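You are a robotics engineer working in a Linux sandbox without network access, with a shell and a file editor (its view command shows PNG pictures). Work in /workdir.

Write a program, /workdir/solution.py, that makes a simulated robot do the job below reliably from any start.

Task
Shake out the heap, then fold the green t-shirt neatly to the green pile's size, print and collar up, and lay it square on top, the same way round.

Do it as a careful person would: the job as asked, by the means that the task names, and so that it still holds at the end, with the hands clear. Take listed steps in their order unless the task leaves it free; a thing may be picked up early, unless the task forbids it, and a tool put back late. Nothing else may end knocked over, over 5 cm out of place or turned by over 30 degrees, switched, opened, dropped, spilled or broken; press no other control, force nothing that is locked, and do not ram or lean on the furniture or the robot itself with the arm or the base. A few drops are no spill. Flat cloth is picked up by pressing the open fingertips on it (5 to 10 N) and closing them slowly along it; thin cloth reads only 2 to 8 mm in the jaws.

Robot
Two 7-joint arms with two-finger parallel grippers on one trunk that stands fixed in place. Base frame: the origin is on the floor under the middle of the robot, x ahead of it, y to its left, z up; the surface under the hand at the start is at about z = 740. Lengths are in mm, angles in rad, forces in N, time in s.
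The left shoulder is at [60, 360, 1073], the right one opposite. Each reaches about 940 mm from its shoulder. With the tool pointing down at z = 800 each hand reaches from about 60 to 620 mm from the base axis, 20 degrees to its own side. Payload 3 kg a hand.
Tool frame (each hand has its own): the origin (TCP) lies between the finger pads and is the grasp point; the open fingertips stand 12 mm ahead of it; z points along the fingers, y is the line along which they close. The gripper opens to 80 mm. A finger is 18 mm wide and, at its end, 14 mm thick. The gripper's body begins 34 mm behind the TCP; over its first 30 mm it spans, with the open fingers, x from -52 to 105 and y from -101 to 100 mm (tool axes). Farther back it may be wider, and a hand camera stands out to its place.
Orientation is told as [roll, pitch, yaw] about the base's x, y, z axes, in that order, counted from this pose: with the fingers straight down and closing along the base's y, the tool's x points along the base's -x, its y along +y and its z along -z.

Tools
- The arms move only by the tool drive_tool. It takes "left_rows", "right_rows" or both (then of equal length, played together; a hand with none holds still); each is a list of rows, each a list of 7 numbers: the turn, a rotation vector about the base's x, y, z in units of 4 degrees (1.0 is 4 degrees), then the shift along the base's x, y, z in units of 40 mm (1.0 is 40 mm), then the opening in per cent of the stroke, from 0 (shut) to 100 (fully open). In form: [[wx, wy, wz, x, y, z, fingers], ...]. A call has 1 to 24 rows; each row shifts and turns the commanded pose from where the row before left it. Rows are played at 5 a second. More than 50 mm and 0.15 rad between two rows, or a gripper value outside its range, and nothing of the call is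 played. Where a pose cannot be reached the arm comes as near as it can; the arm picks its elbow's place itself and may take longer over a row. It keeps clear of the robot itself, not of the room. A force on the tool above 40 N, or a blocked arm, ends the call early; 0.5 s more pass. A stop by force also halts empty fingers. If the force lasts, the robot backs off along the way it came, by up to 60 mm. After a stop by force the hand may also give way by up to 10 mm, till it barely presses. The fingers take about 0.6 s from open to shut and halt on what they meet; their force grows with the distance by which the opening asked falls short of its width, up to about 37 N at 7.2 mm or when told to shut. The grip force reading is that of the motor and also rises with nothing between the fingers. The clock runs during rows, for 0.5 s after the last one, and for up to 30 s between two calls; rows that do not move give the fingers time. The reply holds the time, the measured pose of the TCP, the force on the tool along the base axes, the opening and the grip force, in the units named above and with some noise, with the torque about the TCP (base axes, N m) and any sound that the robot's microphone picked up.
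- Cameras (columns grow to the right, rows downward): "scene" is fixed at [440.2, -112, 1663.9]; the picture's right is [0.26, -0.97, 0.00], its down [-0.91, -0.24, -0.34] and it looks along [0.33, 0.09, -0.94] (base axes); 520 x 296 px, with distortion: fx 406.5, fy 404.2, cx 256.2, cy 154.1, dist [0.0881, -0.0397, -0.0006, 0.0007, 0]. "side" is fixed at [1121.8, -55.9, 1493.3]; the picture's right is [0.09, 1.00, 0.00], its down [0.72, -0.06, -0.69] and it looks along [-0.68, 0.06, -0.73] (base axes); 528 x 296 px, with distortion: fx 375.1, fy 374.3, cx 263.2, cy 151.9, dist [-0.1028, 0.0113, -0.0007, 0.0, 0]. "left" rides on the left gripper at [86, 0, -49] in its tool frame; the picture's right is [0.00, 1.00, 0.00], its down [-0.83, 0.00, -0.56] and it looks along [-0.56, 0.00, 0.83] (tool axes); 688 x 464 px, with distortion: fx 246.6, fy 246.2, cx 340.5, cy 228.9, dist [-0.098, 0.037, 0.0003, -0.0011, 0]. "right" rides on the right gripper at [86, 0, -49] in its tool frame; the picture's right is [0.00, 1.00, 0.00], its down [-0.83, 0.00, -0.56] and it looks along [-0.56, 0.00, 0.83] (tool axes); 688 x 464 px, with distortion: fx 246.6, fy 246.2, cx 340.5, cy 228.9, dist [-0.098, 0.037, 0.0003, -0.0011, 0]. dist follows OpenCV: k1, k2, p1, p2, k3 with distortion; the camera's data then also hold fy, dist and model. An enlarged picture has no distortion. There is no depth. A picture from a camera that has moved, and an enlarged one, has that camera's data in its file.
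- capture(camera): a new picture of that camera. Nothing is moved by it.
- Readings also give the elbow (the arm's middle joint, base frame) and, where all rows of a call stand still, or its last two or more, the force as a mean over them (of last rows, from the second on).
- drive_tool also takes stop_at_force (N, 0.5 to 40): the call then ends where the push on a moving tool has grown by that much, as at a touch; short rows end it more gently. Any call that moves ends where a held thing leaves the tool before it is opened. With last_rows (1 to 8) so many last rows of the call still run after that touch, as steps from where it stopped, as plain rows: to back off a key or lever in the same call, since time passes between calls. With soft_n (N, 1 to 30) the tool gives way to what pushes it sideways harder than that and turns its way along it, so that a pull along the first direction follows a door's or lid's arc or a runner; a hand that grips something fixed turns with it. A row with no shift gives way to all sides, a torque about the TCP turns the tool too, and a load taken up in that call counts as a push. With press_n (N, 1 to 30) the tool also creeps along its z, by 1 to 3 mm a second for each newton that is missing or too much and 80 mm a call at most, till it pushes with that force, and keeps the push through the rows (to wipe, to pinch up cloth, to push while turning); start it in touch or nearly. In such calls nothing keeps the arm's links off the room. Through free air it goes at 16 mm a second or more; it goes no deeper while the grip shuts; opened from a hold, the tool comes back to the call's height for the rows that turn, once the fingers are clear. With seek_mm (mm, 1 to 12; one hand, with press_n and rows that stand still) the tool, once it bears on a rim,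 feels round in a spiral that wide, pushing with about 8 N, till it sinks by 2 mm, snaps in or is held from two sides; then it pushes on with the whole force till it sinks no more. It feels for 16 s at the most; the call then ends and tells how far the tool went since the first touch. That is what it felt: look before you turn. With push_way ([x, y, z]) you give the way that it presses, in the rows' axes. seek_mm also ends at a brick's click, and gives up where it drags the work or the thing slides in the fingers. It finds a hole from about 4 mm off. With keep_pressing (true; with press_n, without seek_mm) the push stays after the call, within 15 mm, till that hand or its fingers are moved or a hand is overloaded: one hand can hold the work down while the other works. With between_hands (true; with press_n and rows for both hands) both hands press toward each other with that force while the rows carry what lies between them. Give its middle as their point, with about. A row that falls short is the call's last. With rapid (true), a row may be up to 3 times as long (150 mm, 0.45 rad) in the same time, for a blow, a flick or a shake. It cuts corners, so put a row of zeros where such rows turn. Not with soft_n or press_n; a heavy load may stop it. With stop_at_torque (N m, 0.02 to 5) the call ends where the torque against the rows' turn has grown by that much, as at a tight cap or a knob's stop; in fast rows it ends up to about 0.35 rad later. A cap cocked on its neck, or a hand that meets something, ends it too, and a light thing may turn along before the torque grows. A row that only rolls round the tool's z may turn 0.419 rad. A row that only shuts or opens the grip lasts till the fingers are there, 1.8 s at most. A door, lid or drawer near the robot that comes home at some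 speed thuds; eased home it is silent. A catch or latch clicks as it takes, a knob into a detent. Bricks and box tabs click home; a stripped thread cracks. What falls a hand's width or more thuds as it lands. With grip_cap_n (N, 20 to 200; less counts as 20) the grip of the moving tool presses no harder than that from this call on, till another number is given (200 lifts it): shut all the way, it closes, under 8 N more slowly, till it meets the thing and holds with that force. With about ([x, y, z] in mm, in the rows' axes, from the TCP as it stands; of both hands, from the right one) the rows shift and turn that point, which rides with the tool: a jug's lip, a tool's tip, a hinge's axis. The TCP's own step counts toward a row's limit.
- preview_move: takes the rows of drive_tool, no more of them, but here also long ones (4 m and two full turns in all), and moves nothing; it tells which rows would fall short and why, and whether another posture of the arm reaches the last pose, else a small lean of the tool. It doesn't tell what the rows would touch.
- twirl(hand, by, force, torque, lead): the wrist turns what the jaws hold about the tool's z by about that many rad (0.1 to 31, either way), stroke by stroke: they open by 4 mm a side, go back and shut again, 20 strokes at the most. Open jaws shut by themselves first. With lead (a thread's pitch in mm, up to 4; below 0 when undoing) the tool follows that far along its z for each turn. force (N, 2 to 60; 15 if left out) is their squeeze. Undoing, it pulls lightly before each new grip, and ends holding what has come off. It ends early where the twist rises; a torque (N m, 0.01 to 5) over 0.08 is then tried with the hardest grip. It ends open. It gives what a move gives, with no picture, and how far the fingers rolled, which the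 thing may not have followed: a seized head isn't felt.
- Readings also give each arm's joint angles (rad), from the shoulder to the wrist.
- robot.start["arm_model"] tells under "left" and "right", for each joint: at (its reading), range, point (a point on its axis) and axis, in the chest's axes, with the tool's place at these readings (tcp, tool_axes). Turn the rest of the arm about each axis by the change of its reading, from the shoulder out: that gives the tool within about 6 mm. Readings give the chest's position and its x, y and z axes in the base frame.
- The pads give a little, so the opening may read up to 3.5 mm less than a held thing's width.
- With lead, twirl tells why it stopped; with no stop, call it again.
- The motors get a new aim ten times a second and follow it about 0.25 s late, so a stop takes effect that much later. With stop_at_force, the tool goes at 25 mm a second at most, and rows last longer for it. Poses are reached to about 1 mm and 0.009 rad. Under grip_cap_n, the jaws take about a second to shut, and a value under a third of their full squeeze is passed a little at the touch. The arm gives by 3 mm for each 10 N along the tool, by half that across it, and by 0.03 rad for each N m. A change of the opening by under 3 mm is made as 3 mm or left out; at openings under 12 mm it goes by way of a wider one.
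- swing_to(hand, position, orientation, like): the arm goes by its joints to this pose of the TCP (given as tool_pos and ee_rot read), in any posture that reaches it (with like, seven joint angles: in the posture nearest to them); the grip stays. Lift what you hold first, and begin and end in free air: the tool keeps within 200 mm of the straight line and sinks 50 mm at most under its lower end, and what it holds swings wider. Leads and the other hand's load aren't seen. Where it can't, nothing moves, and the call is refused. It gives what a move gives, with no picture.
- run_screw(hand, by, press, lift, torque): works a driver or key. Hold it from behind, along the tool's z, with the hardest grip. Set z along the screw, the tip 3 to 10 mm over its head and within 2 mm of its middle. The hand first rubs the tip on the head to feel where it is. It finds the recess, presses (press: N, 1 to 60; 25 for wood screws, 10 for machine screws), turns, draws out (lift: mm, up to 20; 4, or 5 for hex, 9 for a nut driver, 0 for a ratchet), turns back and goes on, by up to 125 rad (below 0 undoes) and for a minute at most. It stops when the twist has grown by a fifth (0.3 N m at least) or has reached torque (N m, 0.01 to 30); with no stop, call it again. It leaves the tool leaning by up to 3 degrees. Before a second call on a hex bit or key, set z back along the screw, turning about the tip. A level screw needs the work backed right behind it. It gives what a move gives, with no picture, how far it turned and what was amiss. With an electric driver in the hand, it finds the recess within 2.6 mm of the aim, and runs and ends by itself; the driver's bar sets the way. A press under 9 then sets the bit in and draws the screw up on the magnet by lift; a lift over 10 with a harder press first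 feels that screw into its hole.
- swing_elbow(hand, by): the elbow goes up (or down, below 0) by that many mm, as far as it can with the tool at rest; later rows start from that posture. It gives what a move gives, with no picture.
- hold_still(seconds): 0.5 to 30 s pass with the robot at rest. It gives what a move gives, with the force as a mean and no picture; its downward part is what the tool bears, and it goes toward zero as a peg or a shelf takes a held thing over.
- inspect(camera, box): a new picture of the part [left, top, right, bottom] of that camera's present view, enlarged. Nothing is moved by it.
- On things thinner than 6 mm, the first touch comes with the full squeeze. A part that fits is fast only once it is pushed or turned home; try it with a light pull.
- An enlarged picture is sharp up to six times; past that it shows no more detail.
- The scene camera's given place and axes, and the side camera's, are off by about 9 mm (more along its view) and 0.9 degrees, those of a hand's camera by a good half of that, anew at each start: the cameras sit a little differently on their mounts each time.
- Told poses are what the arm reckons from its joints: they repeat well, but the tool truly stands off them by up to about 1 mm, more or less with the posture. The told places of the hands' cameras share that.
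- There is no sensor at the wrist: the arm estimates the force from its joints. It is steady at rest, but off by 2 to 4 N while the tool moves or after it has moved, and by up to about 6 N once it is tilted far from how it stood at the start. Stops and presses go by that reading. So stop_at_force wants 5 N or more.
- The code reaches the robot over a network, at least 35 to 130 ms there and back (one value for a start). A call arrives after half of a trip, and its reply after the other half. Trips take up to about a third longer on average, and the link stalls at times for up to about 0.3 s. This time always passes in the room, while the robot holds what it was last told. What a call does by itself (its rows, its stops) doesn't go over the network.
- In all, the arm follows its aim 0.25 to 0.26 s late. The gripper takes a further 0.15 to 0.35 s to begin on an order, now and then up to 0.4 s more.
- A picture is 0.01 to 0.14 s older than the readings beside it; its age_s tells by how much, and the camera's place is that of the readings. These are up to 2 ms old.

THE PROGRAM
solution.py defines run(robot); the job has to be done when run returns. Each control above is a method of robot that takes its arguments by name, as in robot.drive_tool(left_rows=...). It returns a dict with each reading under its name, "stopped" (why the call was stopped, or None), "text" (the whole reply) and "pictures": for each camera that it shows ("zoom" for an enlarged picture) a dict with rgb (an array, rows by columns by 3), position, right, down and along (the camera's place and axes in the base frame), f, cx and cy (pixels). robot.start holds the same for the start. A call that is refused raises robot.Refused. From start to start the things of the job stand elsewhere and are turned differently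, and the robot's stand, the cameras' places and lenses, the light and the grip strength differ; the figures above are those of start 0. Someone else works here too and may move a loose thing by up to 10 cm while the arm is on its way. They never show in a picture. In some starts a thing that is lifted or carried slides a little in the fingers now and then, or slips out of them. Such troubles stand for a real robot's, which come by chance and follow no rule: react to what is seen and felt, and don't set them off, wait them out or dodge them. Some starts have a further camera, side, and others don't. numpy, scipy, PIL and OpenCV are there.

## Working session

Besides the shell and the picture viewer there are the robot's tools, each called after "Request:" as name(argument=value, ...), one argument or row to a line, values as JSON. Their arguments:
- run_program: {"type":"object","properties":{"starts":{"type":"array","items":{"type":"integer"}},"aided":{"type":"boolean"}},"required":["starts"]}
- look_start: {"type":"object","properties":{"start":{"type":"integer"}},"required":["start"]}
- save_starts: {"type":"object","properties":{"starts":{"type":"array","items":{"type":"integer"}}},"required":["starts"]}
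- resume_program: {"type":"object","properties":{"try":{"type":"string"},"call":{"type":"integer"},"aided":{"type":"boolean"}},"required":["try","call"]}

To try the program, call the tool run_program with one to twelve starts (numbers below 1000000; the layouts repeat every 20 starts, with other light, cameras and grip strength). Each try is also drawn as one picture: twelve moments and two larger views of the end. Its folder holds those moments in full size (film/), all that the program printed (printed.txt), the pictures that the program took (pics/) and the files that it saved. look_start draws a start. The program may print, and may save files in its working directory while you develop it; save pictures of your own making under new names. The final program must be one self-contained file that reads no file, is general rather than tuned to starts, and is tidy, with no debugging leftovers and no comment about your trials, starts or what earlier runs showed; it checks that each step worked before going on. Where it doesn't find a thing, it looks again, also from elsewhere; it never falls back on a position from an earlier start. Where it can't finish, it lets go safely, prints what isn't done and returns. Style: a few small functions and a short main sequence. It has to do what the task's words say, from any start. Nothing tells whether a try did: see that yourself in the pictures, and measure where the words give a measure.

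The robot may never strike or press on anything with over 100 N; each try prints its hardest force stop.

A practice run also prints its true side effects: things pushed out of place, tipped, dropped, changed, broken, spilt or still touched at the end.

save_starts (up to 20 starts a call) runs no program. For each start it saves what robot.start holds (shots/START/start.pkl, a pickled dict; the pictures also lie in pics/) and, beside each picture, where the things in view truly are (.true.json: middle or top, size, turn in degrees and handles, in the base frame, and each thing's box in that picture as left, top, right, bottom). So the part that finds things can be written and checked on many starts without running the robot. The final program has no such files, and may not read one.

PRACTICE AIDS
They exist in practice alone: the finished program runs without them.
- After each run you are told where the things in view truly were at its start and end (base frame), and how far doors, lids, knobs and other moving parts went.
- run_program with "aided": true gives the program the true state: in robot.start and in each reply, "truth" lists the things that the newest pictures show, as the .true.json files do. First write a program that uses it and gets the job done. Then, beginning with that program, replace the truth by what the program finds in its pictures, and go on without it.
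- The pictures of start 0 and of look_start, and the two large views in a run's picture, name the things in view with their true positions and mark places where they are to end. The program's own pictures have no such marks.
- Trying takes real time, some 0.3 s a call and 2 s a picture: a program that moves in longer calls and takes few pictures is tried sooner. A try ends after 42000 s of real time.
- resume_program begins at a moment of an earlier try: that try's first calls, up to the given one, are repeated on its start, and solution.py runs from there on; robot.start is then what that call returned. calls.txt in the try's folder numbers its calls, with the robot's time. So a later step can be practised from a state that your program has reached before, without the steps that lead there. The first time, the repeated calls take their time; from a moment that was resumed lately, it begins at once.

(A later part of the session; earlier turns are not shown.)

View /workdir/dev/v.png

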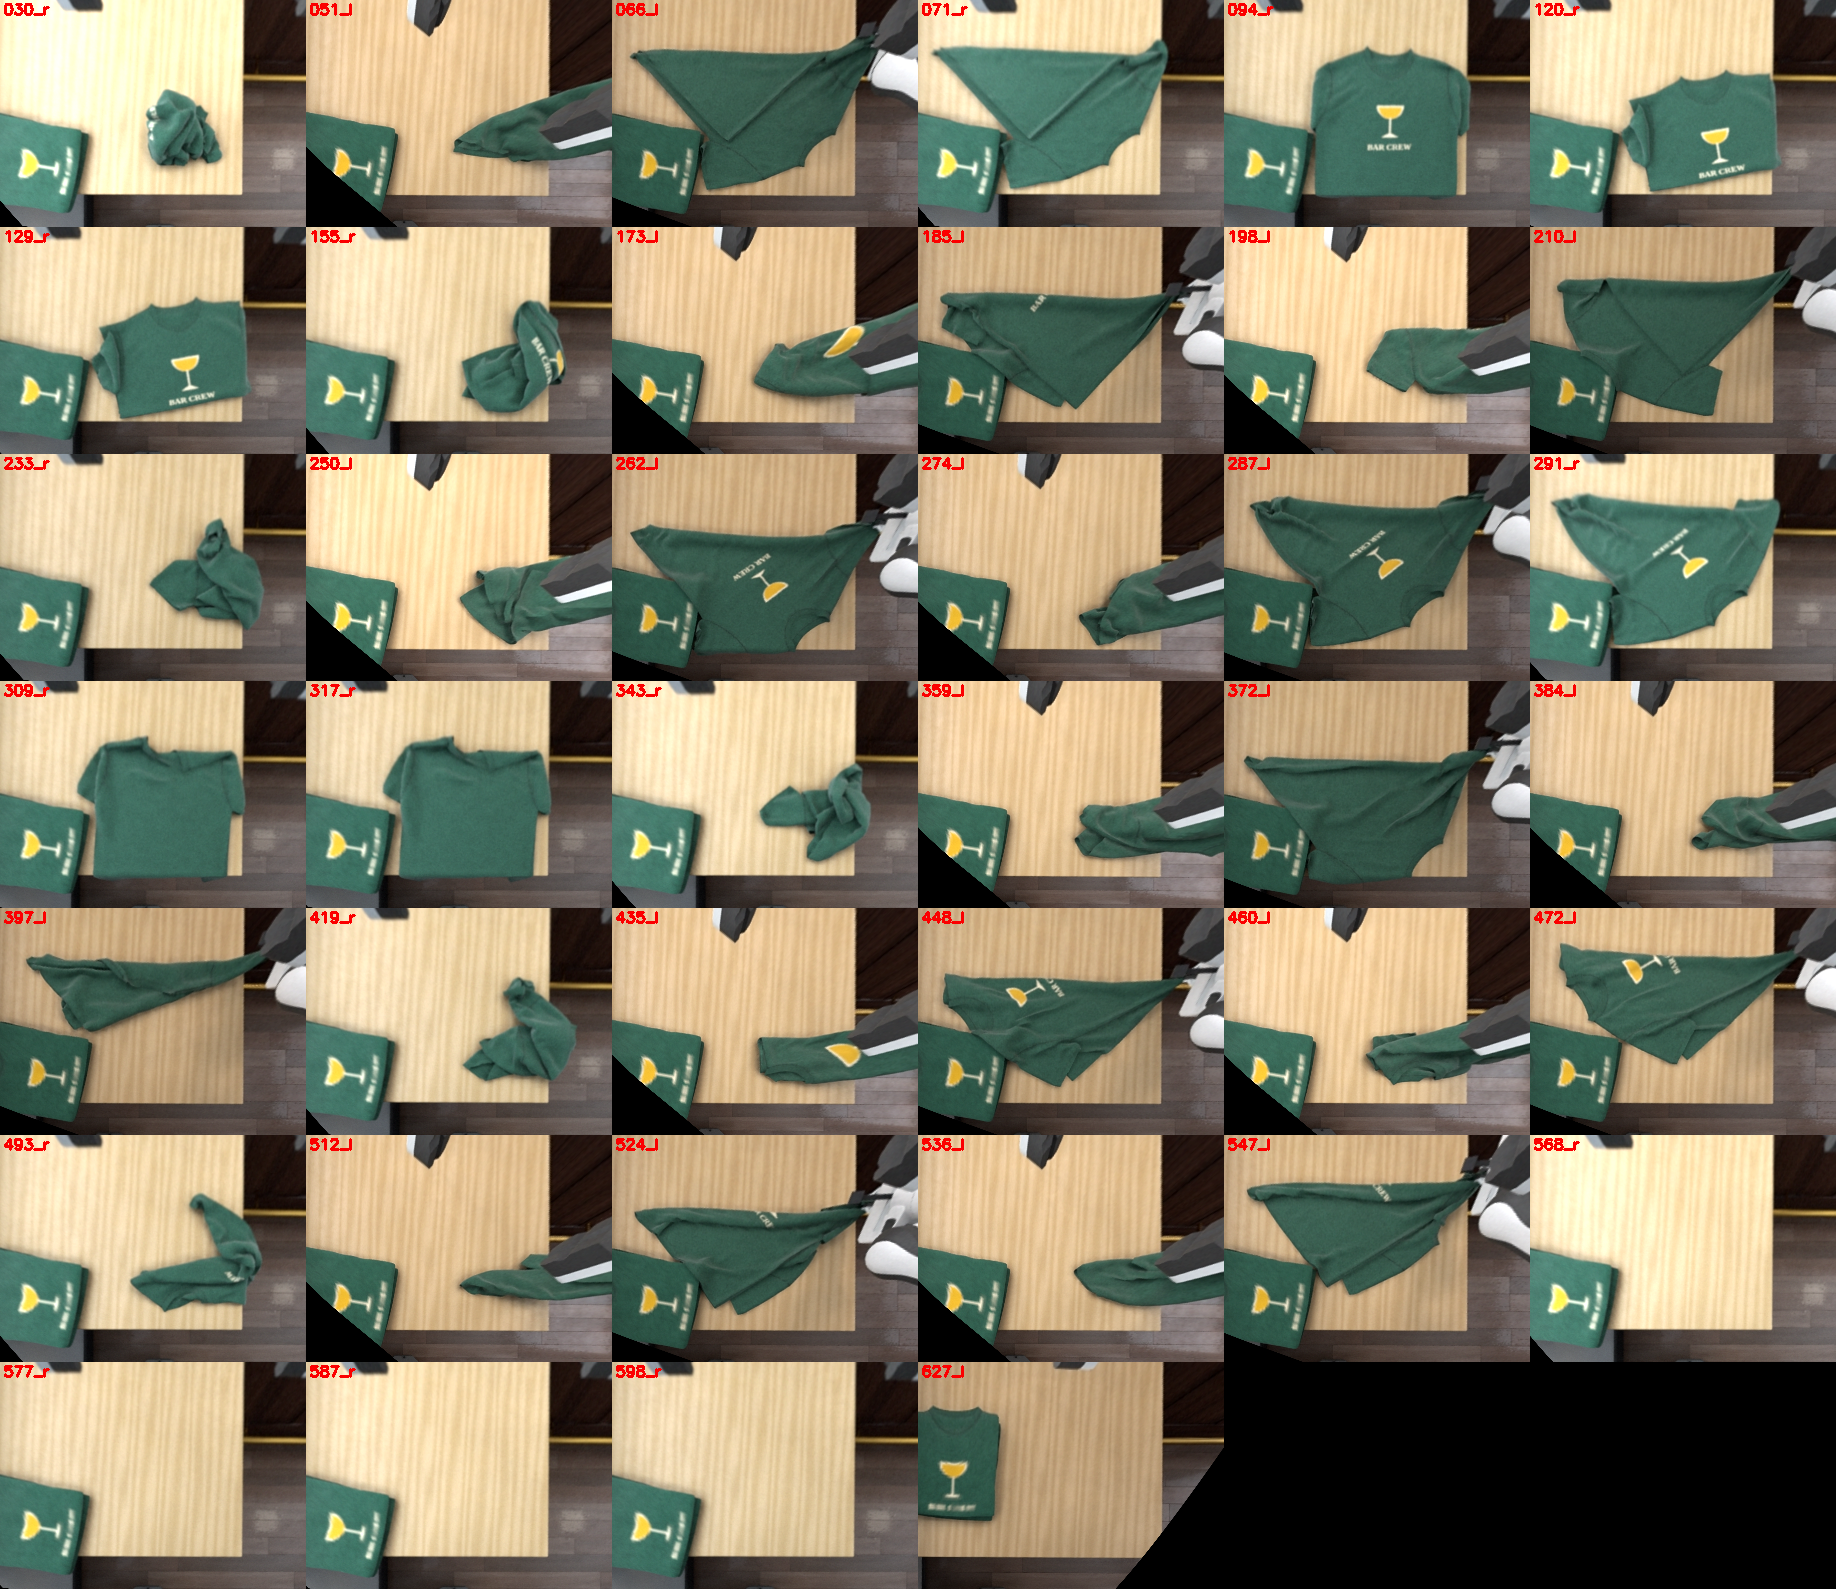

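```bash
cd /workdir; cat src/a_vision.py
```

```text
"""Shake out a heaped t-shirt, fold it and lay it square on its pile."""
from itertools import zip_longest

import cv2
import numpy as np
from scipy import ndimage, optimize
from scipy.spatial.transform import Rotation as Rot, Slerp

HANDS = ("left", "right")
SHOULDER = {"left": np.array([60, 360, 1073]), "right": np.array([60, -360, 1073])}
TABLE, PILE_TOP, WALL = 740.0, 777.0, 540.0
CELL, ORIGIN = 2.0, np.array([330.0, -560.0])   # the top-down map: mm a cell, and its corner
GRID = ORIGIN + CELL * np.stack(np.mgrid[:410, :560], -1)


class Trouble(Exception):
    """A step did not work out."""


class Missed(Trouble):
    """A pinch took no cloth."""


# ---------------------------------------------------------------- seeing

def way(angle):
    return np.array([np.cos(np.radians(angle)), np.sin(np.radians(angle))])


def bearing(vector):
    return np.degrees(np.arctan2(vector[1], vector[0]))


def on(pose, ahead, left):
    """The table point that lies so far ahead and to the left of a pose (x, y, heading)."""
    return pose[:2] + np.multiply.outer(ahead, way(pose[2])) + np.multiply.outer(left, way(pose[2] + 90))


def within(pose, points):
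    """How far ahead and to the left of a pose these table points lie."""
    return (points - pose[:2]) @ way(pose[2]), (points - pose[:2]) @ way(pose[2] + 90)


def sample(picture, image, points):
    """What an image that belongs to this picture shows at these base-frame points."""
    d = points - picture["position"]
    depth = np.maximum(d @ picture["along"], 1)
    x, y = d @ picture["right"] / depth, d @ picture["down"] / depth
    k1, k2, p1, p2, k3 = picture["dist"]
    r2 = x * x + y * y
    gain = 1 + r2 * (k1 + r2 * (k2 + r2 * k3))
    u = picture["f"] * (x * gain + 2 * p1 * x * y + p2 * (r2 + 2 * x * x)) + picture["cx"]
    v = picture["fy"] * (y * gain + 2 * p2 * x * y + p1 * (r2 + 2 * y * y)) + picture["cy"]
    return cv2.remap(np.float32(image), np.float32(np.where(r2 < 3.5, u, -9)), np.float32(v), cv2.INTER_LINEAR)


def tints(picture):
    """How much greener and how much yellower than the table each pixel is."""
    red, green, blue = np.moveaxis(np.log(cv2.GaussianBlur(np.float32(picture["rgb"]), (0, 0), 0.7) + 8), 2, 0)
    table = np.dstack([GRID, np.full(GRID.shape[:2], TABLE)])[80:, 90:520:]
    seen = sample(picture, np.ones_like(red), table) > 0.99
    return [tint - np.percentile(sample(picture, tint, table)[seen], share)
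            for tint, share in ((green - red, 15), (green - blue, 85))]


def from_above(picture, height):
    """Top-down maps of the cloth, of the print on it and of the print's yellow, for things at this height."""
    points = np.dstack([GRID, np.full(GRID.shape[:2], height)])
    greener, yellower = (sample(picture, tint, points) for tint in tints(picture))
    cloth = ndimage.binary_fill_holes(ndimage.binary_opening(greener > 0.27, iterations=2))
    return cloth, cloth & (greener < 0.27), ndimage.binary_opening(cloth & (yellower > 0.25), iterations=2)


def print_pose(picture, height, near):
    """The middle of the printed glass's yellow bowl and the way to the collar, or None where they don't show."""
    _, ink, yellow = from_above(picture, height)
    bowl = GRID[largest(yellow & (np.linalg.norm(GRID - near, axis=2) < 220))]
    if len(bowl) * CELL ** 2 < 1200:
        return None
    middle, marks = bowl.mean(0), GRID[ink]

    def words(heading):
        ahead, left = within(np.r_[middle, heading], marks)
        return marks[(abs(ahead + 120) < 16) & (abs(left) < 90)]

    found = max(map(words, range(0, 360, 2)), key=len)
    if len(found) * CELL ** 2 < 500:
        return None
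    across = np.linalg.eigh(np.cov(found.T))[1][:, 0]
    return np.r_[middle, bearing(across * np.sign(across @ (middle - found.mean(0))))]


def largest(mask):
    labels, count = ndimage.label(mask)
    return labels == 1 + np.argmax(np.bincount(labels.ravel())[1:]) if count else mask


def outline(mask):
    """The edge of a mask's largest patch as table points 1 mm apart, running anticlockwise."""
    cells = max(cv2.findContours(np.uint8(mask), cv2.RETR_EXTERNAL, cv2.CHAIN_APPROX_NONE)[0], key=len)[:, 0]
    points = ndimage.gaussian_filter1d(ORIGIN + CELL * cells[:, ::-1], 1.5, axis=0, mode="wrap")
    run = np.r_[0, np.cumsum(np.linalg.norm(np.diff(points, axis=0), axis=1))]
    return np.column_stack([np.interp(np.arange(run[-1]), run, axis) for axis in points.T])


def shirt_outline(pictures, pile, height=TABLE + 3):
    """The outline of the cloth beside the pile, as far as all the pictures agree on it."""
    def off_pile(points):
        ahead, left = within(pile, points)
        return (abs(ahead) > 200) | (abs(left) > 160)

    cloth = off_pile(GRID)
    for picture in pictures:
        eye = picture["position"]
        cloth &= from_above(picture, height)[0]
        cloth &= off_pile(eye[:2] + (GRID - eye[:2]) * (eye[2] - PILE_TOP) / (eye[2] - height))
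    cloth = largest(ndimage.binary_opening(cloth, iterations=3))
    if cloth.sum() * CELL ** 2 < 16000:
        raise Trouble("the t-shirt is not in sight")
    return outline(cloth)


def best_tip(edge, merit):
    """The point of an outline that is best by this merit and by how pointed it is, and the way into the cloth."""
    inward = (np.roll(edge, 50, 0) + np.roll(edge, -50, 0)) / 2 - edge
    best = np.argmax(merit + 2 * np.linalg.norm(inward, axis=1))
    return edge[best], bearing(inward[best])


def lowest_hanging(picture, hand):
    """The height of the lower end of the cloth that hangs from a hand, or the view's limit if it ends above that."""
    height, aside = np.mgrid[TABLE + 10:1150:CELL, -250:250:CELL]
    plane = np.dstack([on(np.r_[hand[:2], bearing(hand - picture["position"])], 0, aside), height])
    cloth = ndimage.binary_opening(sample(picture, tints(picture)[0], plane) > 0.27, iterations=3)
    return height[cloth].min(initial=height.max())


def shoulders(edge):
    """The left and right shoulder on the outline of a t-shirt whose collar's notch faces the robot, or None."""
    hull = np.sort(cv2.convexHull(np.float32(edge), returnPoints=False)[:, 0])
    for first, second in zip(hull, np.r_[hull[1:], hull[0] + len(edge)]):
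        span = edge.take(range(first, second + 1), 0, mode="wrap")
        along, depth = within(np.r_[span[0], bearing(span[-1] - span[0])], span)
        if 115 < along[-1] < 180 and 10 < depth.max() < 45 and 0.25 < along[depth.argmax()] / along[-1] < 0.75:
            left, right = edge.take([first - 140, second + 140], 0, mode="wrap")
            if -80 < bearing(right - left) < -25 and left[0] > 500 and right[0] < 910:
                return left, right
    return None
```

```bash
cd /workdir; cat src/b_motion.py; cat src/c_steps.py
```

```text
# ---------------------------------------------------------------- moving

def tool(turn=0.0, lean=0.0, toward=0.0):
    """Fingers down and closing along the heading turn + 90, then leaning toward a heading (degrees)."""
    return Rot.from_euler("ZYZ", [toward, -lean, turn - toward], degrees=True) * Rot.from_euler("y", np.pi)


def at(point, height):
    return np.array([point[0], point[1], height], float)


class Arms:
    """The robot with its latest readings, moved along waypoints of (place, orientation, opening)."""

    def __init__(self, robot):
        self.robot, self.now = robot, dict(robot.start)
        self.opening = {hand: self.width(hand) * (self.width(hand) > 15) for hand in HANDS}

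    def place(self, hand):
        return np.array(self.now[hand + "_tool_pos"], float)

    def width(self, hand):
        return self.now[hand + "_width"]

    def state(self, hand):
        return self.place(hand), Rot.from_euler("xyz", self.now[hand + "_ee_rot"]) * tool(), self.opening[hand]

    def picture(self, hand):
        self.now.update(self.robot.capture(camera=hand))
        return self.now["pictures"][hand]

    def move(self, routes, speed=350, rest=0, **options):
        """Play one list of waypoints a hand, together. What a waypoint leaves out or gives as None stays."""
        keys = {hand: [self.state(hand)] for hand in routes}
        for hand, route in routes.items():
            for waypoint in route:
                keys[hand].append([old if new is None else new for old, new in zip_longest(keys[hand][-1], waypoint)])
        lengths = np.max([[max(np.linalg.norm(b[0] - a[0]), 330 * (b[1] * a[1].inv()).magnitude(), 0.001)
                           for a, b in zip(key, key[1:])] for key in keys.values()], 0)
        marks = np.r_[0, np.cumsum(lengths)]
        steps = np.ones(int(np.ceil(marks[-1] / (speed / 5))))
        if speed > 150 and len(steps) > 2:
            steps = np.r_[0.5, steps[1:], 0.5]
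        times = np.r_[0, np.cumsum(steps) / steps.sum(), [1] * rest].clip(0, 1) * marks[-1]
        rows = {}
        for hand, key in keys.items():
            places, turns, openings = zip(*key)
            turns = Slerp(marks, Rot.concatenate(turns))(times)
            rows[hand] = np.column_stack([
                (turns[1:] * turns[:-1].inv()).as_rotvec(degrees=True) / 4,
                np.diff([np.interp(times, marks, axis) for axis in np.transpose(places)]).T / 40,
                np.minimum(100, np.take(openings, np.searchsorted(marks, times[1:])) / 0.8)])
            self.opening[hand] = openings[-1]
        if max(np.linalg.norm(row.reshape(2, 3) / [[2.13], [1.245]], axis=1).max()
               for part in rows.values() for row in part[:, :6]) > 1:
            options["rapid"] = True
        for first in range(0, len(times) - 1, 24):
            self.drive(**{hand + "_rows": part[first:first + 24].tolist() for hand, part in rows.items()}, **options)
        if any(np.linalg.norm(self.place(hand) - key[-1][0]) > 120 for hand, key in keys.items()):
            raise Trouble("a hand did not get to its place")

    def drive(self, **arguments):
        """Play rows. After a stop, raise the left elbow if it leans toward the wall."""
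        try:
            self.now.update(self.robot.drive_tool(**arguments))
            stop = self.now["stopped"]
            for _ in range(3):
                if stop and self.now["left_elbow"][1] > WALL - 160:
                    self.now.update(self.robot.swing_elbow(hand="left", by=200))
        except self.robot.Refused as refusal:
            stop = refusal
        if stop:
            raise Trouble(stop)

    def rise(self, hands, by, **options):
        self.move({hand: [(self.place(hand) + [0, 0, by],)] for hand in hands}, **options)


def in_reach(hand, point, orientations):
    """The first of these orientations in which the arm reaches the point, or else the one that comes nearest."""
    def stretch(orientation):
        fingers = orientation.apply([0, 0, 1])
        flange = point - 213 * fingers - SHOULDER[hand]
        return np.hypot(flange @ fingers, np.linalg.norm(np.cross(flange, fingers)) - 88)

    return min(orientations, key=lambda orientation: max(stretch(orientation), 705))


def level(turn):
    """Orientations near a turn in which both fingertips stand at the same height, the most upright first."""
    return [tool(turn + off, lean, turn + off) for off in (0, 10, -10, 20, -20, 30, -30)
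            for lean in (0, 5, -5, 10, -10, 15, -15, 20, -20, -25, -30)]


def press(arms, hands, force, **options):
    """Creep down until each hand bears on what lies under it."""
    for _ in range(3):
        arms.move({hand: [()] for hand in hands}, rest=2, press_n=force, **options)
        if min(arms.now[hand + "_contact_force"][2] for hand in hands) > 0.65 * force:
            return


def pinch(arms, spots, force=7, surface=TABLE):
    """Press open fingers on the cloth and shut them. Spots: hand -> (table point, orientations, opening)."""
    arms.move({hand: [(at(point, surface + 110), in_reach(hand, at(point, surface + 15), orientations), opening),
                      (at(point, surface + 55),)] for hand, (point, orientations, opening) in spots.items()})
    arms.move({hand: [(at(spot[0], surface + 20),)] for hand, spot in spots.items()}, speed=90)
    press(arms, spots, force)
    arms.move({hand: [(None, None, 0)] for hand in spots}, press_n=force)
    if not all(holds(arms, hand) for hand in spots):
        raise Missed("a pinch took no cloth")


def holds(arms, hand):
    return 1 < arms.width(hand) < 20 and arms.opening[hand] == 0


def check_hold(arms, hands):
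    for hand in hands:
        if not holds(arms, hand):
            raise Trouble(f"the {hand} hand has lost the cloth")


def let_go(arms, hands=HANDS, opening=40):
    """Open the hands and draw them back along their fingers and up."""
    arms.move({hand: [(None, None, opening)] for hand in hands})
    backs = {hand: arms.place(hand) - arms.state(hand)[1].apply([0, 0, 40]) for hand in hands}
    arms.move({hand: [(back,), (back + [0, 0, 60],)] for hand, back in backs.items()}, speed=250)


def grasp(take, arms, *arguments):
    """Do a step that looks and pinches, and do it again with more mm of cloth where the jaws stay empty."""
    for more in (0, 8):
        try:
            return take(arms, *arguments, more)
        except Missed:
            let_go(arms)
    return take(arms, *arguments, 16)


def twist(arms, wanted=0.0):
    """Twist the raised left upper arm so that its elbow will miss the wall: turn the hand low, turn it back high."""
    high, low = at((590, 220), 1220), at((790, 200), 910)
    for _ in range(3):
        (first, _, third), here = arms.now["left_joint angles"][:3], arms.state("left")
        swing = np.clip(50 * (wanted - first + third), -65, 65)
        if abs(swing) < 9:
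            return
        arms.move({"left": [(high, tool(-50 - swing)), (low, tool(-50 - swing, 12)), (low, tool(-50 + swing, 12)),
                            (high, tool(-50 + swing)), here]}, speed=650)
        note(arms, f"twist {first - third:.2f}")  # DEV


def look(arms, hand, y):
    """A picture of the table from high above this y, with the other hand out of the way."""
    sides = {"left": max(y + 380, 220), "right": min(y - 380, -220), hand: y}
    arms.move({each: [(at((590, sides[each]), 1220), tool(0, -5), 80)] for each in HANDS}, speed=500, rest=1)
    return arms.picture(hand)


def look_twice(arms, hand, y):
    """Pictures from the near and the far side, in which the errors of the camera's mount are opposite."""
    near, side = look(arms, hand, y), (1 if hand == "right" else -1)
    halfway, start = (at((650, y), 1210), tool(90 * side)), arms.state(hand)
    arms.move({hand: [halfway, (at((700, y), 1190), tool(180, 15))]}, speed=700, rest=1)
    far = arms.picture(hand)
    arms.move({hand: [halfway, start]}, speed=700)
    return [near, far]


def half_span(arms):
    """Half the distance between the hands."""
    return np.linalg.norm(arms.place("left") - arms.place("right")) / 2


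def carry(arms, pose, half, path, turn=-90, cant=0, skew=0, slope=0, **options):
    """Move both hands, half to each side of a pose's middle line, along (ahead, height, lean) waypoints.

    Skew and slope set the left hand ahead of the right one and above it, as shares of their distance.
    """
    def waypoint(hand, aside, ahead, height, lean):
        point = at(on(pose, ahead + skew * aside, aside), height + slope * aside)
        return point, in_reach(hand, point, [tool(pose[2] + turn, lean + more, pose[2]) * Rot.from_euler(
            "y", -cant, degrees=True) for more in sorted(range(-65, 66, 5), key=abs)])

    arms.move({hand: [waypoint(hand, aside, *step) for step in path] for hand, aside in zip(HANDS, (half, -half))},
              **options)
    check_hold(arms, HANDS)


# ---------------------------------------------------------------- the pile

LEFT_HALF = np.array([780.0, 300.0, 0.0])      # the middle of the table's left half, where the pile is looked for
ASIDE = np.array([590.0, 319.0, 80.0])         # the pile's pose where it leaves room and both hands reach all over it
BARE = np.array([-38.0, 0.0, 0.0, PILE_TOP])   # the print on the bare pile: ahead, left, turn and height


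class Pile:
    """The pile's pose at first and now, and where on it the uppermost print lies."""

    def __init__(self):
        self.home, self.pose, self.top = None, LEFT_HALF, BARE

    def look(self, arms, height):
        """The pose of the uppermost print, and the pictures that show it."""
        for y in (min(self.pose[1], 300), 170):
            pictures = look_twice(arms, "left", y)
            glasses = [print_pose(picture, height, self.pose[:2]) for picture in pictures]
            if all(glass is not None for glass in glasses):
                return np.mean(glasses, 0), pictures
        raise Trouble("the print on top of the pile is not in sight")

    def find(self, arms):
        glass = self.look(arms, self.top[3])[0] - [0, 0, self.top[2]]
        self.pose = np.r_[on(glass, -self.top[0], -self.top[1]), glass[2]]
        self.home = self.pose if self.home is None else self.home
        print("pile", np.round(self.pose), "off", np.round(self.pose - self.home))  # DEV

    def is_near(self, pose, distance, angle):
        return np.linalg.norm(self.pose[:2] - pose[:2]) < distance and abs(self.pose[2] - pose[2]) < angle


def course(start, goal):
    """Poses of the pile on its way to a goal, clear of the wall."""
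    path = np.linspace(start, goal, 13)[1:]
    path[:-1, 1] = np.minimum(path[:-1, 1], [WALL - 25 - abs(way(turn)) @ [143, 186] for turn in path[:-1, 2]])
    return path


def slide_pile(arms, pile, goal):
    """Press on the bare pile with both hands and slide it to a pose, slowly, so that its layers stay together."""
    def hands(poses, height):
        return {hand: [(at(on(pose, *spot), height), tool(pose[2] + turn, lean, 43), 0) for pose in poses]
                for hand, spot, turn, lean in (("left", (20, 45), -30, 10), ("right", (-145, -95), 0, 20))}

    twist(arms)
    arms.move(hands([pile.pose], PILE_TOP + 110))
    arms.move(hands([pile.pose], PILE_TOP + 25), speed=150)
    press(arms, HANDS, 6, push_way=[0, 0, -1])
    press(arms, HANDS, 10, push_way=[0, 0, -1])
    height = np.mean([arms.place(hand)[2] for hand in HANDS])
    arms.move(hands(course(pile.pose, goal), height), speed=29, press_n=10, push_way=[0, 0, -1])
    pile.pose = goal
    note(arms, "slid")  # DEV
    arms.rise(HANDS, 90)


def set_pile_aside(arms, pile):
    """See to it that the bare pile stands at its place for the work."""
    for _ in range(4):
        pile.find(arms)
        if pile.is_near(ASIDE, 16, 5):
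            return
        slide_pile(arms, pile, ASIDE - [10, 3, -2])
    raise Trouble("the pile does not slide to its place")


def turn_pile(arms, pile, goal):
    """Take the loaded pile between both hands by its near corners and turn it."""
    def hands(poses, half, height=TABLE + 21):
        return {hand: [(at(on(pose, -158, side * half), height), tool(pose[2] + turn, lean, pose[2]), 0)
                       for pose in poses] for hand, side, turn, lean in (("left", 1, -90, 0), ("right", -1, 0, 20))}

    twist(arms, 1.2)
    arms.move({"left": [(at((640, 200), 950),)]})
    arms.move(hands([pile.pose], 174, TABLE + 130), speed=300)
    arms.move(hands([pile.pose], 174), speed=100)
    arms.move(hands([pile.pose], 155), speed=60)
    arms.move({hand: [()] for hand in HANDS}, rest=5, press_n=8, between_hands=True)
    arms.move(hands(course(pile.pose, goal), half_span(arms)), speed=80, press_n=8, between_hands=True)
    pile.pose = goal
    note(arms, "turned", "side")  # DEV
    arms.move(hands([goal], 168), speed=100)
    arms.rise(HANDS, 100)


def push_pile(arms, pile, goal):
    """Push the loaded pile ahead with the open fingers against its near edge."""
    def hand(poses, gap, height=TABLE + 21):
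        return {"left": [(at(on(pose, -204 - gap, 35), height), tool(pose[2]), 80) for pose in poses]}

    twist(arms, 0.5)
    arms.move(hand([pile.pose], 22, TABLE + 130), speed=300)
    arms.move(hand([pile.pose], 22), speed=100)
    arms.move(hand([pile.pose, *course(pile.pose, goal)], 0), speed=80)
    pile.pose = goal
    note(arms, "pushed")  # DEV
    arms.move(hand([goal], 25), speed=100)
    arms.rise(["left"], 150)


def return_pile(arms, pile):
    """Turn the pile back and push it to where it stood, until it is seen there."""
    goal = pile.home + [0, 0, 10]
    ready = np.r_[goal[:2] - 80 * way((goal[2] + 28) / 2), 28]
    pile.find(arms)
    for _ in range(4):
        if pile.is_near(pile.home, 30, 20):
            return
        askew = pile.pose[2] > 40 or abs(within(pile.pose, ready[:2])[1]) > 30
        if pile.top is BARE:
            slide_pile(arms, pile, pile.home)
        elif askew and on(pile.pose, -158, 174)[1] < WALL - 110:
            turn_pile(arms, pile, ready)
        elif within(pile.pose, goal[:2])[0] > 15:
            push_pile(arms, pile, goal)
        else:
            break
        pile.find(arms)
    if not pile.is_near(pile.home, 45, 27):
        raise Trouble("the pile stands off its place")


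# ---------------------------------------------------------------- opening the heap

FLAT = np.array([0.0, -138.0, 0.0])   # the line along which the t-shirt is spread out


def take_tip(arms, pile, leftmost, more):
    """Lift the heap with the right hand by the tip that stands out most, or most to the left."""
    edge = shirt_outline(look_twice(arms, "right", -220) + [arms.picture("left")], pile.pose, TABLE + 12)
    middle = edge.mean(0)
    tip, inward = best_tip(edge, edge[:, 1] if leftmost else np.linalg.norm(edge - middle, axis=1))
    turn = (inward + 20) % 360 - 110
    turn -= 180 * (turn > 160)
    note(arms, f"tip {np.round(tip)} {inward:.0f}", "side")  # DEV
    twist(arms)
    pinch(arms, {"right": (tip + ((12 if leftmost else 3) + more) * way(inward), level(turn), 46)})
    arms.move({"right": [(at(middle, 1050), tool(turn / 3))]})


def trail(arms):
    """Let the t-shirt hang from the right hand and drag its lowest end over the table; returns its length."""
    arms.move({"right": [(at((620, -80), 1620), tool(-20, 60, 25))],
               "left": [(at((620, 250), 960), tool(-80, 35, -60), 80)]}, rest=6)
    check_hold(arms, ["right"])
    ends = [lowest_hanging(arms.picture("left"), arms.place("right"))]
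    arms.rise(["right"], 0)
    ends.append(lowest_hanging(arms.picture("left"), arms.place("right")))
    length = 1620 - np.mean(ends)
    note(arms, f"hang {length}", "side")  # DEV
    arms.move({"right": [(at((610, 70), TABLE + length + 30), tool(-20, 65, 35))],
               "left": [(at((560, 300), 1050), tool(-60))]}, speed=200, rest=1)
    arms.move({"right": [(at((640, -170), TABLE + length - 50), tool(-50, 50, 15)),
                         (at((650, -480), TABLE + length - 260), tool(-80, 35, 0))],
               "left": [(), (at((560, 80), 1050), tool(-40))]}, speed=250, rest=2)
    return length


def draw_out(arms, pile, length, far):
    """Take the trailing corner with the left hand, draw the t-shirt out over the table, and see if it lies open."""
    edge = shirt_outline([arms.picture("left")], pile.pose, TABLE + 8)
    tip, inward = best_tip(edge, edge[:, 1])
    note(arms, f"tip {np.round(tip)} {inward:.0f}")  # DEV
    try:
        pinch(arms, {"left": (tip + 17 * way(inward), level(inward % 180 - 180), 56)})
    except Missed:
        return False
    arms.rise(["left"], 150)
    half = (length - 35) / 2
    line = np.array([0, 350 - half, 0])
    carry(arms, line, half, [(600, 1320, 25)], speed=300)
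    note(arms, "diag", "side")  # DEV
    carry(arms, line, half, [(480, 1250, 10), (490, 1170, 10), (far - 125, 900, 20), (far, 830, 32)], speed=250)
    let_go(arms, ["left"])
    arms.move({"left": [(at((590, 60), 1220), tool(-20, -5), 80)]}, speed=450, rest=1)
    edge = shirt_outline([arms.picture("left")], pile.pose)
    note(arms, f"area {cv2.contourArea(np.float32(edge)):.0f} {shoulders(edge) is not None}")  # DEV
    return cv2.contourArea(np.float32(edge)) > 160000 and shoulders(edge) is not None


def gather(arms):
    """Lift the t-shirt with the right hand alone, and make the left one ready."""
    x, y, _ = arms.place("right")
    let_go(arms, ["left"])
    arms.move({"left": [(), (at((590, 220), 1220), tool(0, -5), 80)],
               "right": [(at((min(x, 780), min(y, -100)), 1150), tool(0, 15)), (at((700, -330), 1150),)]})
    twist(arms)


def change_grip(arms, pile):
    """Lay the trailing t-shirt down and take it by its trailing end."""
    arms.move({"right": [(at((720, -350), arms.place("right")[2] - 130), tool(-50, 25)),
                         (at((860, -300), 810), tool(-20, 15))]}, speed=250)
    let_go(arms, ["right"])
    note(arms, "put", "side")  # DEV
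    set_pile_aside(arms, pile)
    grasp(take_tip, arms, pile, True)


def spread(arms, pile):
    """Spread the t-shirt that the right hand holds, doubled along its diagonal, with its shoulders open."""
    tries = [940, 860, 940]
    for _ in range(12):
        length = trail(arms)
        if length < 690 or not tries:
            change_grip(arms, pile)
            tries = [860, 940]
        elif draw_out(arms, pile, length, tries.pop(0)):
            return let_go(arms, ["right"])
        else:
            gather(arms)
    raise Trouble("the t-shirt does not open out")


def take_shoulders(arms, pile, more):
    """Pinch both shoulders of the t-shirt that lies with its collar toward the robot."""
    for y in (-200, -80):
        views = [shoulders(shirt_outline([picture], pile.pose)) for picture in look_twice(arms, "right", y)]
        note(arms, f"spread {[np.round(view or 0).tolist() for view in views]}", "side")  # DEV
        if any(views):
            left, right = np.mean([view for view in views if view], 0)
            turn = bearing(right - left)
            twist(arms)
            return pinch(arms, {hand: (point + (13 + more) * way(turn + 90), level(turn), 40)
                                for hand, point in zip(HANDS, (left, right))})
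    raise Trouble("the shoulders do not lie open")


def shake_out(arms):
    """Shake the t-shirt by its shoulders and draw it onto the table, collar ahead."""
    half = half_span(arms)
    arms.rise(HANDS, 200)
    carry(arms, FLAT, half, [(520, 1450, 25)])
    carry(arms, FLAT, half, [(520, 1380, 25), (520, 1470, 25)] * 2, speed=500)
    note(arms, "shaken")  # DEV
    carry(arms, FLAT, half, [(390, 1400, 10), (390, 1150, 5), (720, 900, 15), (885, 805, 28)], speed=250)
    note(arms, "flat", "side")  # DEV
    let_go(arms)


# ---------------------------------------------------------------- folding

HALVED = np.array([558.0, -220.0, 12.0])   # the middle of the fold when the t-shirt is laid down doubled
BOWL_TO_FOLD, BOWL_TO_COLLAR, HALF_WIDTH = 138, 217, 140


def lying_shirt(picture, pile, expected, height):
    """The pose of the print, which has to lie about as expected, and the outline as seen from it."""
    glass = print_pose(picture, height, expected[:2])
    if glass is None:
        raise Trouble("the print does not show")
    if np.linalg.norm(glass[:2] - expected[:2]) > 110 or abs(glass[2] - expected[2]) > 20:
        raise Trouble("the t-shirt lies askew")
    return glass, *within(glass, shirt_outline([picture], pile.pose, height))


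def seam_spots(picture, pile, inside):
    """Two points on the line at half the flat t-shirt's length, so far inside its side seams."""
    glass, ahead, left = lying_shirt(picture, pile, FLAT + [765, 0, 0], TABLE + 3)
    line = left[abs(ahead + BOWL_TO_FOLD) < 20]
    if not len(line) or not 420 < np.ptp(line) < 540:
        raise Trouble("the t-shirt does not lie flat")
    print("flat", np.round(glass), np.round([line.max(), line.min(), ahead.max()]))  # DEV
    return on(glass, -BOWL_TO_FOLD, np.array([line.max() - inside, line.min() + inside]))


def take_seams(arms, pile, more):
    """Pinch both side seams of the flat t-shirt."""
    pictures = look_twice(arms, "right", FLAT[1])
    left, right = np.mean([seam_spots(picture, pile, 13 + more) for picture in pictures], 0)
    twist(arms)
    pinch(arms, {hand: (spot, level(bearing(right - left)), 40) for hand, spot in zip(HANDS, (left, right))})
    note(arms, "seams")  # DEV


def fold_in_half(arms):
    """Lift the t-shirt by both side seams at half its length and lay it down with the hem under the collar."""
    half = max(half_span(arms) + 8, 234)
    arms.rise(HANDS, 390, speed=300)
    carry(arms, HALVED, half, [(380, 1135, 40)], speed=230, rest=2)
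    carry(arms, HALVED, half, [(362, 1075, 40), (60, 772, 5), (0, 762, 0)], speed=180)
    let_go(arms, opening=30)


def end_spots(picture, pile):
    """Points on the line of the left side's fold: over the hem, at the lower edge, and at half the length."""
    glass, ahead, left = lying_shirt(picture, pile, np.r_[on(HALVED, 140, 0), HALVED[2]], TABLE + 6)
    aside = left[np.argmax(np.where((left > 25) & (left < 125), ahead, 0))] + HALF_WIDTH - 70
    fold = ahead[abs(left - HALF_WIDTH) < 5].min(initial=0)
    print("halved", np.round(glass), np.round([ahead.max(), aside, fold]))  # DEV
    if not 335 < ahead.max() - fold < 405:
        raise Trouble("the t-shirt does not lie doubled")
    return on(glass, np.r_[fold + 255, fold + 14, (fold + BOWL_TO_COLLAR) / 2], np.r_[aside, HALF_WIDTH, HALF_WIDTH])


def take_ends(arms, pile, more):
    """Pinch the doubled t-shirt at both ends of its next fold; returns how far below its middle the lower hand is."""
    top, fold, middle = np.mean([end_spots(picture, pile) for picture in look_twice(arms, "right", -150)], 0)
    note(arms, "halved", "side")  # DEV
    twist(arms, 0.15)
    grip = [tool(bearing(top - fold), 20, bearing(top - fold))]
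    pinch(arms, {"left": (top, grip, 60 + more), "right": (fold, grip, 48 + more)}, 10)
    note(arms, "ends")  # DEV
    return np.linalg.norm(middle - fold)


def fold_onto(arms, pile, below):
    """Lift the doubled t-shirt along its left third and lay it on the pile, with both sides turned under.

    While it hangs it is held taut and a little higher at the collar's end, which keeps its lower edge from curling.
    """
    half, taut = half_span(arms) + 2, dict(turn=90, cant=20, skew=-0.13, slope=0.06)
    first, last = (np.r_[on(pile.pose, half - below - back, 0), pile.pose[2] - 90] for back in (10, 3))
    arms.move({hand: [(arms.place(hand) + [-40, 0, 300],)] for hand in HANDS}, speed=250)
    carry(arms, first, half + 5, [(-70, 1290, 0)], speed=250, rest=2, **taut)
    carry(arms, first, half + 5, [(-60, 1275, 0), (-10, 1165, 5), (117, 1122, 14), (195, 1068, 20)], speed=180, **taut)
    carry(arms, last, half, [(95, 1000, 15), (-96, 822, 0), (-120, 806, -4)], turn=90, cant=15, speed=180)
    let_go(arms, opening=24)


def pat(arms, pile):
    """Press the thick corner of the folded t-shirt flat."""
    corner = on(pile.pose, -145, -108)
    arms.move({"left": [(at((590, 300), 1200), tool(0, -5))]})
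    arms.move({"right": [(at(corner, PILE_TOP + 115), tool(60, 20, 60), 24), (at(corner, PILE_TOP + 45),)]}, speed=200)
    press(arms, ["right"], 8)
    arms.rise(["right"], 90, speed=200)


def check_fold(arms, pile):
    """See that the print lies square in the middle of the pile and that nothing hangs over."""
    glass, pictures = pile.look(arms, PILE_TOP + 30)
    pile.top = np.r_[within(pile.pose, glass[:2]), glass[2] - pile.pose[2], PILE_TOP + 30]
    cloth = np.logical_and(*[from_above(picture, PILE_TOP + 10)[0] for picture in pictures])
    ahead, left = within(pile.pose, outline(largest(cloth)))
    print("top", np.round(pile.top), "reach", np.round([ahead.max(), ahead.min(), left.max(), left.min()]))  # DEV
    note(arms, "folded", "side", "scene")  # DEV
    if np.any(abs(pile.top[:3] - [-30, 2, 0]) > [22, 20, 8]) or abs(ahead).max() > 208 or abs(left).max() > 165:
        raise Trouble("the t-shirt does not lie neatly on the pile")


# ---------------------------------------------------------------- starting over

def take_anywhere(arms, pile, more):
    """Pinch the t-shirt with the right hand, low on its own right half: on the table, or else on the pile."""
    picture = look(arms, "right", -150)
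    try:
        edge = shirt_outline([picture], pile.pose)
    except Trouble:
        spot, surface = on(pile.pose, -145, 50), PILE_TOP + 15
    else:
        side = -1 if print_pose(picture, TABLE + 3, edge.mean(0)) is None else 1
        x, y = (edge + (np.roll(edge, -15, 0) - np.roll(edge, 15, 0)) @ [[0, 1.2], [-1.2, 0]]).T
        beyond = (np.hypot(x - 60, y + 360) - 780).clip(0) + (550 - x).clip(0) + (abs(y + 185) - 185).clip(0)
        best = np.argmax(side * y - x - 9 * beyond)
        spot, surface = np.array([x[best], y[best]]), TABLE
    note(arms, f"anywhere {np.round(spot)}")  # DEV
    pinch(arms, {"right": (spot, level(bearing(spot - SHOULDER["right"][:2])), 44 + more)}, surface=surface)


def put_down(arms):
    """Lay the t-shirt, if a hand holds it, on the free part of the table, and take both hands away."""
    def away(hands):
        let_go(arms, hands)
        arms.move({hand: [(at((540, 250 if hand == "left" else -480), 1220), tool(0, -5), 80)] for hand in hands})

    keeper = next((hand for hand in HANDS if holds(arms, hand)), None)
    away([hand for hand in HANDS if hand != keeper])
    if keeper:
        points = at(arms.place(keeper), 1250), at((640, -80), 1400), at((670, -220), 815)
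        arms.move({keeper: [(point, in_reach(keeper, point, [
            tool(0, lean, bearing(point - SHOULDER[keeper])) for lean in range(10, 70, 5)])) for point in points]},
            speed=250)
        away([keeper])
        note(arms, "put down", "side")  # DEV


def take_up(arms, pile, afresh):
    """Get the t-shirt into the right hand from wherever a failed go has left it."""
    if afresh or not holds(arms, "right"):
        put_down(arms)
        grasp(take_anywhere, arms, pile)
    pile.top = BARE
    gather(arms)


# ---------------------------------------------------------------- the job

GOES = 4


def fold(arms, pile, go):
    """One go at the t-shirt, from the heap to the top of the pile."""
    if go == 0:
        grasp(take_tip, arms, pile, False)
    else:
        take_up(arms, pile, afresh=go % 2 == 0)
    spread(arms, pile)
    grasp(take_shoulders, arms, pile)
    shake_out(arms)
    grasp(take_seams, arms, pile)
    fold_in_half(arms)
    set_pile_aside(arms, pile)
    below = grasp(take_ends, arms, pile)
    fold_onto(arms, pile, below)
    pat(arms, pile)
    check_fold(arms, pile)


def succeeds(step, *arguments):
    """Do a step and tell whether it worked; print why, where it didn't."""
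    try:
        step(*arguments)
    except Trouble as trouble:
        print(f"{step.__name__}: {trouble}")
        return False
    return True


def run(robot):
    arms, pile = Arms(robot), Pile()
    room = any(succeeds(set_pile_aside, arms, pile) for _ in range(2))
    if not (room and any(succeeds(fold, arms, pile, go) for go in range(GOES))):
        print("Not done: the t-shirt does not lie neatly folded on the pile.")
        succeeds(put_down, arms)
    if pile.home is not None and not any(succeeds(return_pile, arms, pile) for _ in range(2)):
        print("Not done: the pile is not back in its place.")
        succeeds(put_down, arms)
    note(arms, "end", "side", "scene")  # DEV
```

```bash
cd /workdir; ls dev; cat dev/final.sh dev/mk.sh; ls runs | tail -30; cat runs/092_start407/printed.txt; ls runs/092_start407/pics | head -80
```

```text
base.py
chain.py
e1.py
e10.py
e11.py
e12.py
e13.py
e14.py
e15.py
e16.py
e17.py
e18.py
e2.py
e3.py
e4.py
e5.py
e6.py
e7.py
e8.py
e9.py
f1.py
f2.py
fake.py
final.sh
g.py
geo.py
homes.npy
hooks.py
kin.py
lg.sh
log.py
m.py
m_left.png
m_right.png
m_scene.png
m_side.png
me.py
mk.sh
mont.py
o.png
p0.py
p1.py
p2.py
q1.py
q10.py
q2.py
q3.py
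q4.py
q5.py
q6.py
q7.py
q8.py
q9.py
r1.py
r2.py
r3.py
s.py
seg.py
show.py
t1.py
t10.py
t11.py
t12.py
t13.py
t2.py
t20.py
t21.py
t3.py
t4.py
t5.py
t6.py
t7.py
t8.py
t9.py
v.png
v1.png
v109.py
v109b.py
v2.png
va.py
variant
vb.py
vf.py
vh.py
vl.py
vo.py
vp.py
vq.py
vr.py
vs.py
vt.py
vz.py
z.py
#!/bin/bash
cd /workdir; cat src/a_vision.py src/b_motion.py src/c_steps.py | grep -v '# DEV$' > solution.py
python -m pyflakes solution.py 2>/dev/null; python -c "import ast;ast.parse(open('/workdir/solution.py').read())"; grep -n "note(\|DEV\|truth" solution.py; wc -l solution.py; awk 'length>120' solution.py | wc -l
#!/bin/bash
# build solution.py from dev parts
cd /workdir; cat "$@" > solution.py
081_start212
081_start213
081_start214
081_start215
081_start216
082_start217
082_start218
082_start219
082_start222
082_start224
083_start219
084_start219
085_start219
086_start219
087_start217
088_start219
089_start217
090_start217
091_start300
091_start301
091_start303
091_start305
091_start317
091_start319
092_start402
092_start404
092_start407
092_start409
092_start413
092_start418
fold: the print does not show
fold: the print does not show
fold: the t-shirt is not in sight
fold: a pinch took no cloth
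Not done: the t-shirt does not lie neatly folded on the pile.
000_left.json
000_left.png
000_right.json
000_right.png
000_scene.json
000_scene.png
000_side.json
000_side.png
002_left.json
002_left.png
004_left.json
004_left.png
024_left.json
024_left.png
026_left.json
026_left.png
030_right.json
030_right.png
032_right.json
032_right.png
035_left.json
035_left.png
045_left.json
045_left.png
047_left.json
047_left.png
051_left.json
051_left.png
066_left.json
066_left.png
071_right.json
071_right.png
074_right.json
074_right.png
094_right.json
094_right.png
097_right.json
097_right.png
114_left.json
114_left.png
116_left.json
116_left.png
120_right.json
120_right.png
122_right.json
122_right.png
129_right.json
129_right.png
139_left.json
139_left.png
141_left.json
141_left.png
149_left.json
149_left.png
152_left.json
152_left.png
155_right.json
155_right.png
157_right.json
157_right.png
159_left.json
159_left.png
167_left.json
167_left.png
169_left.json
169_left.png
173_left.json
173_left.png
185_left.json
185_left.png
192_left.json
192_left.png
194_left.json
194_left.png
198_left.json
198_left.png
210_left.json
210_left.png
218_left.json
218_left.png
```

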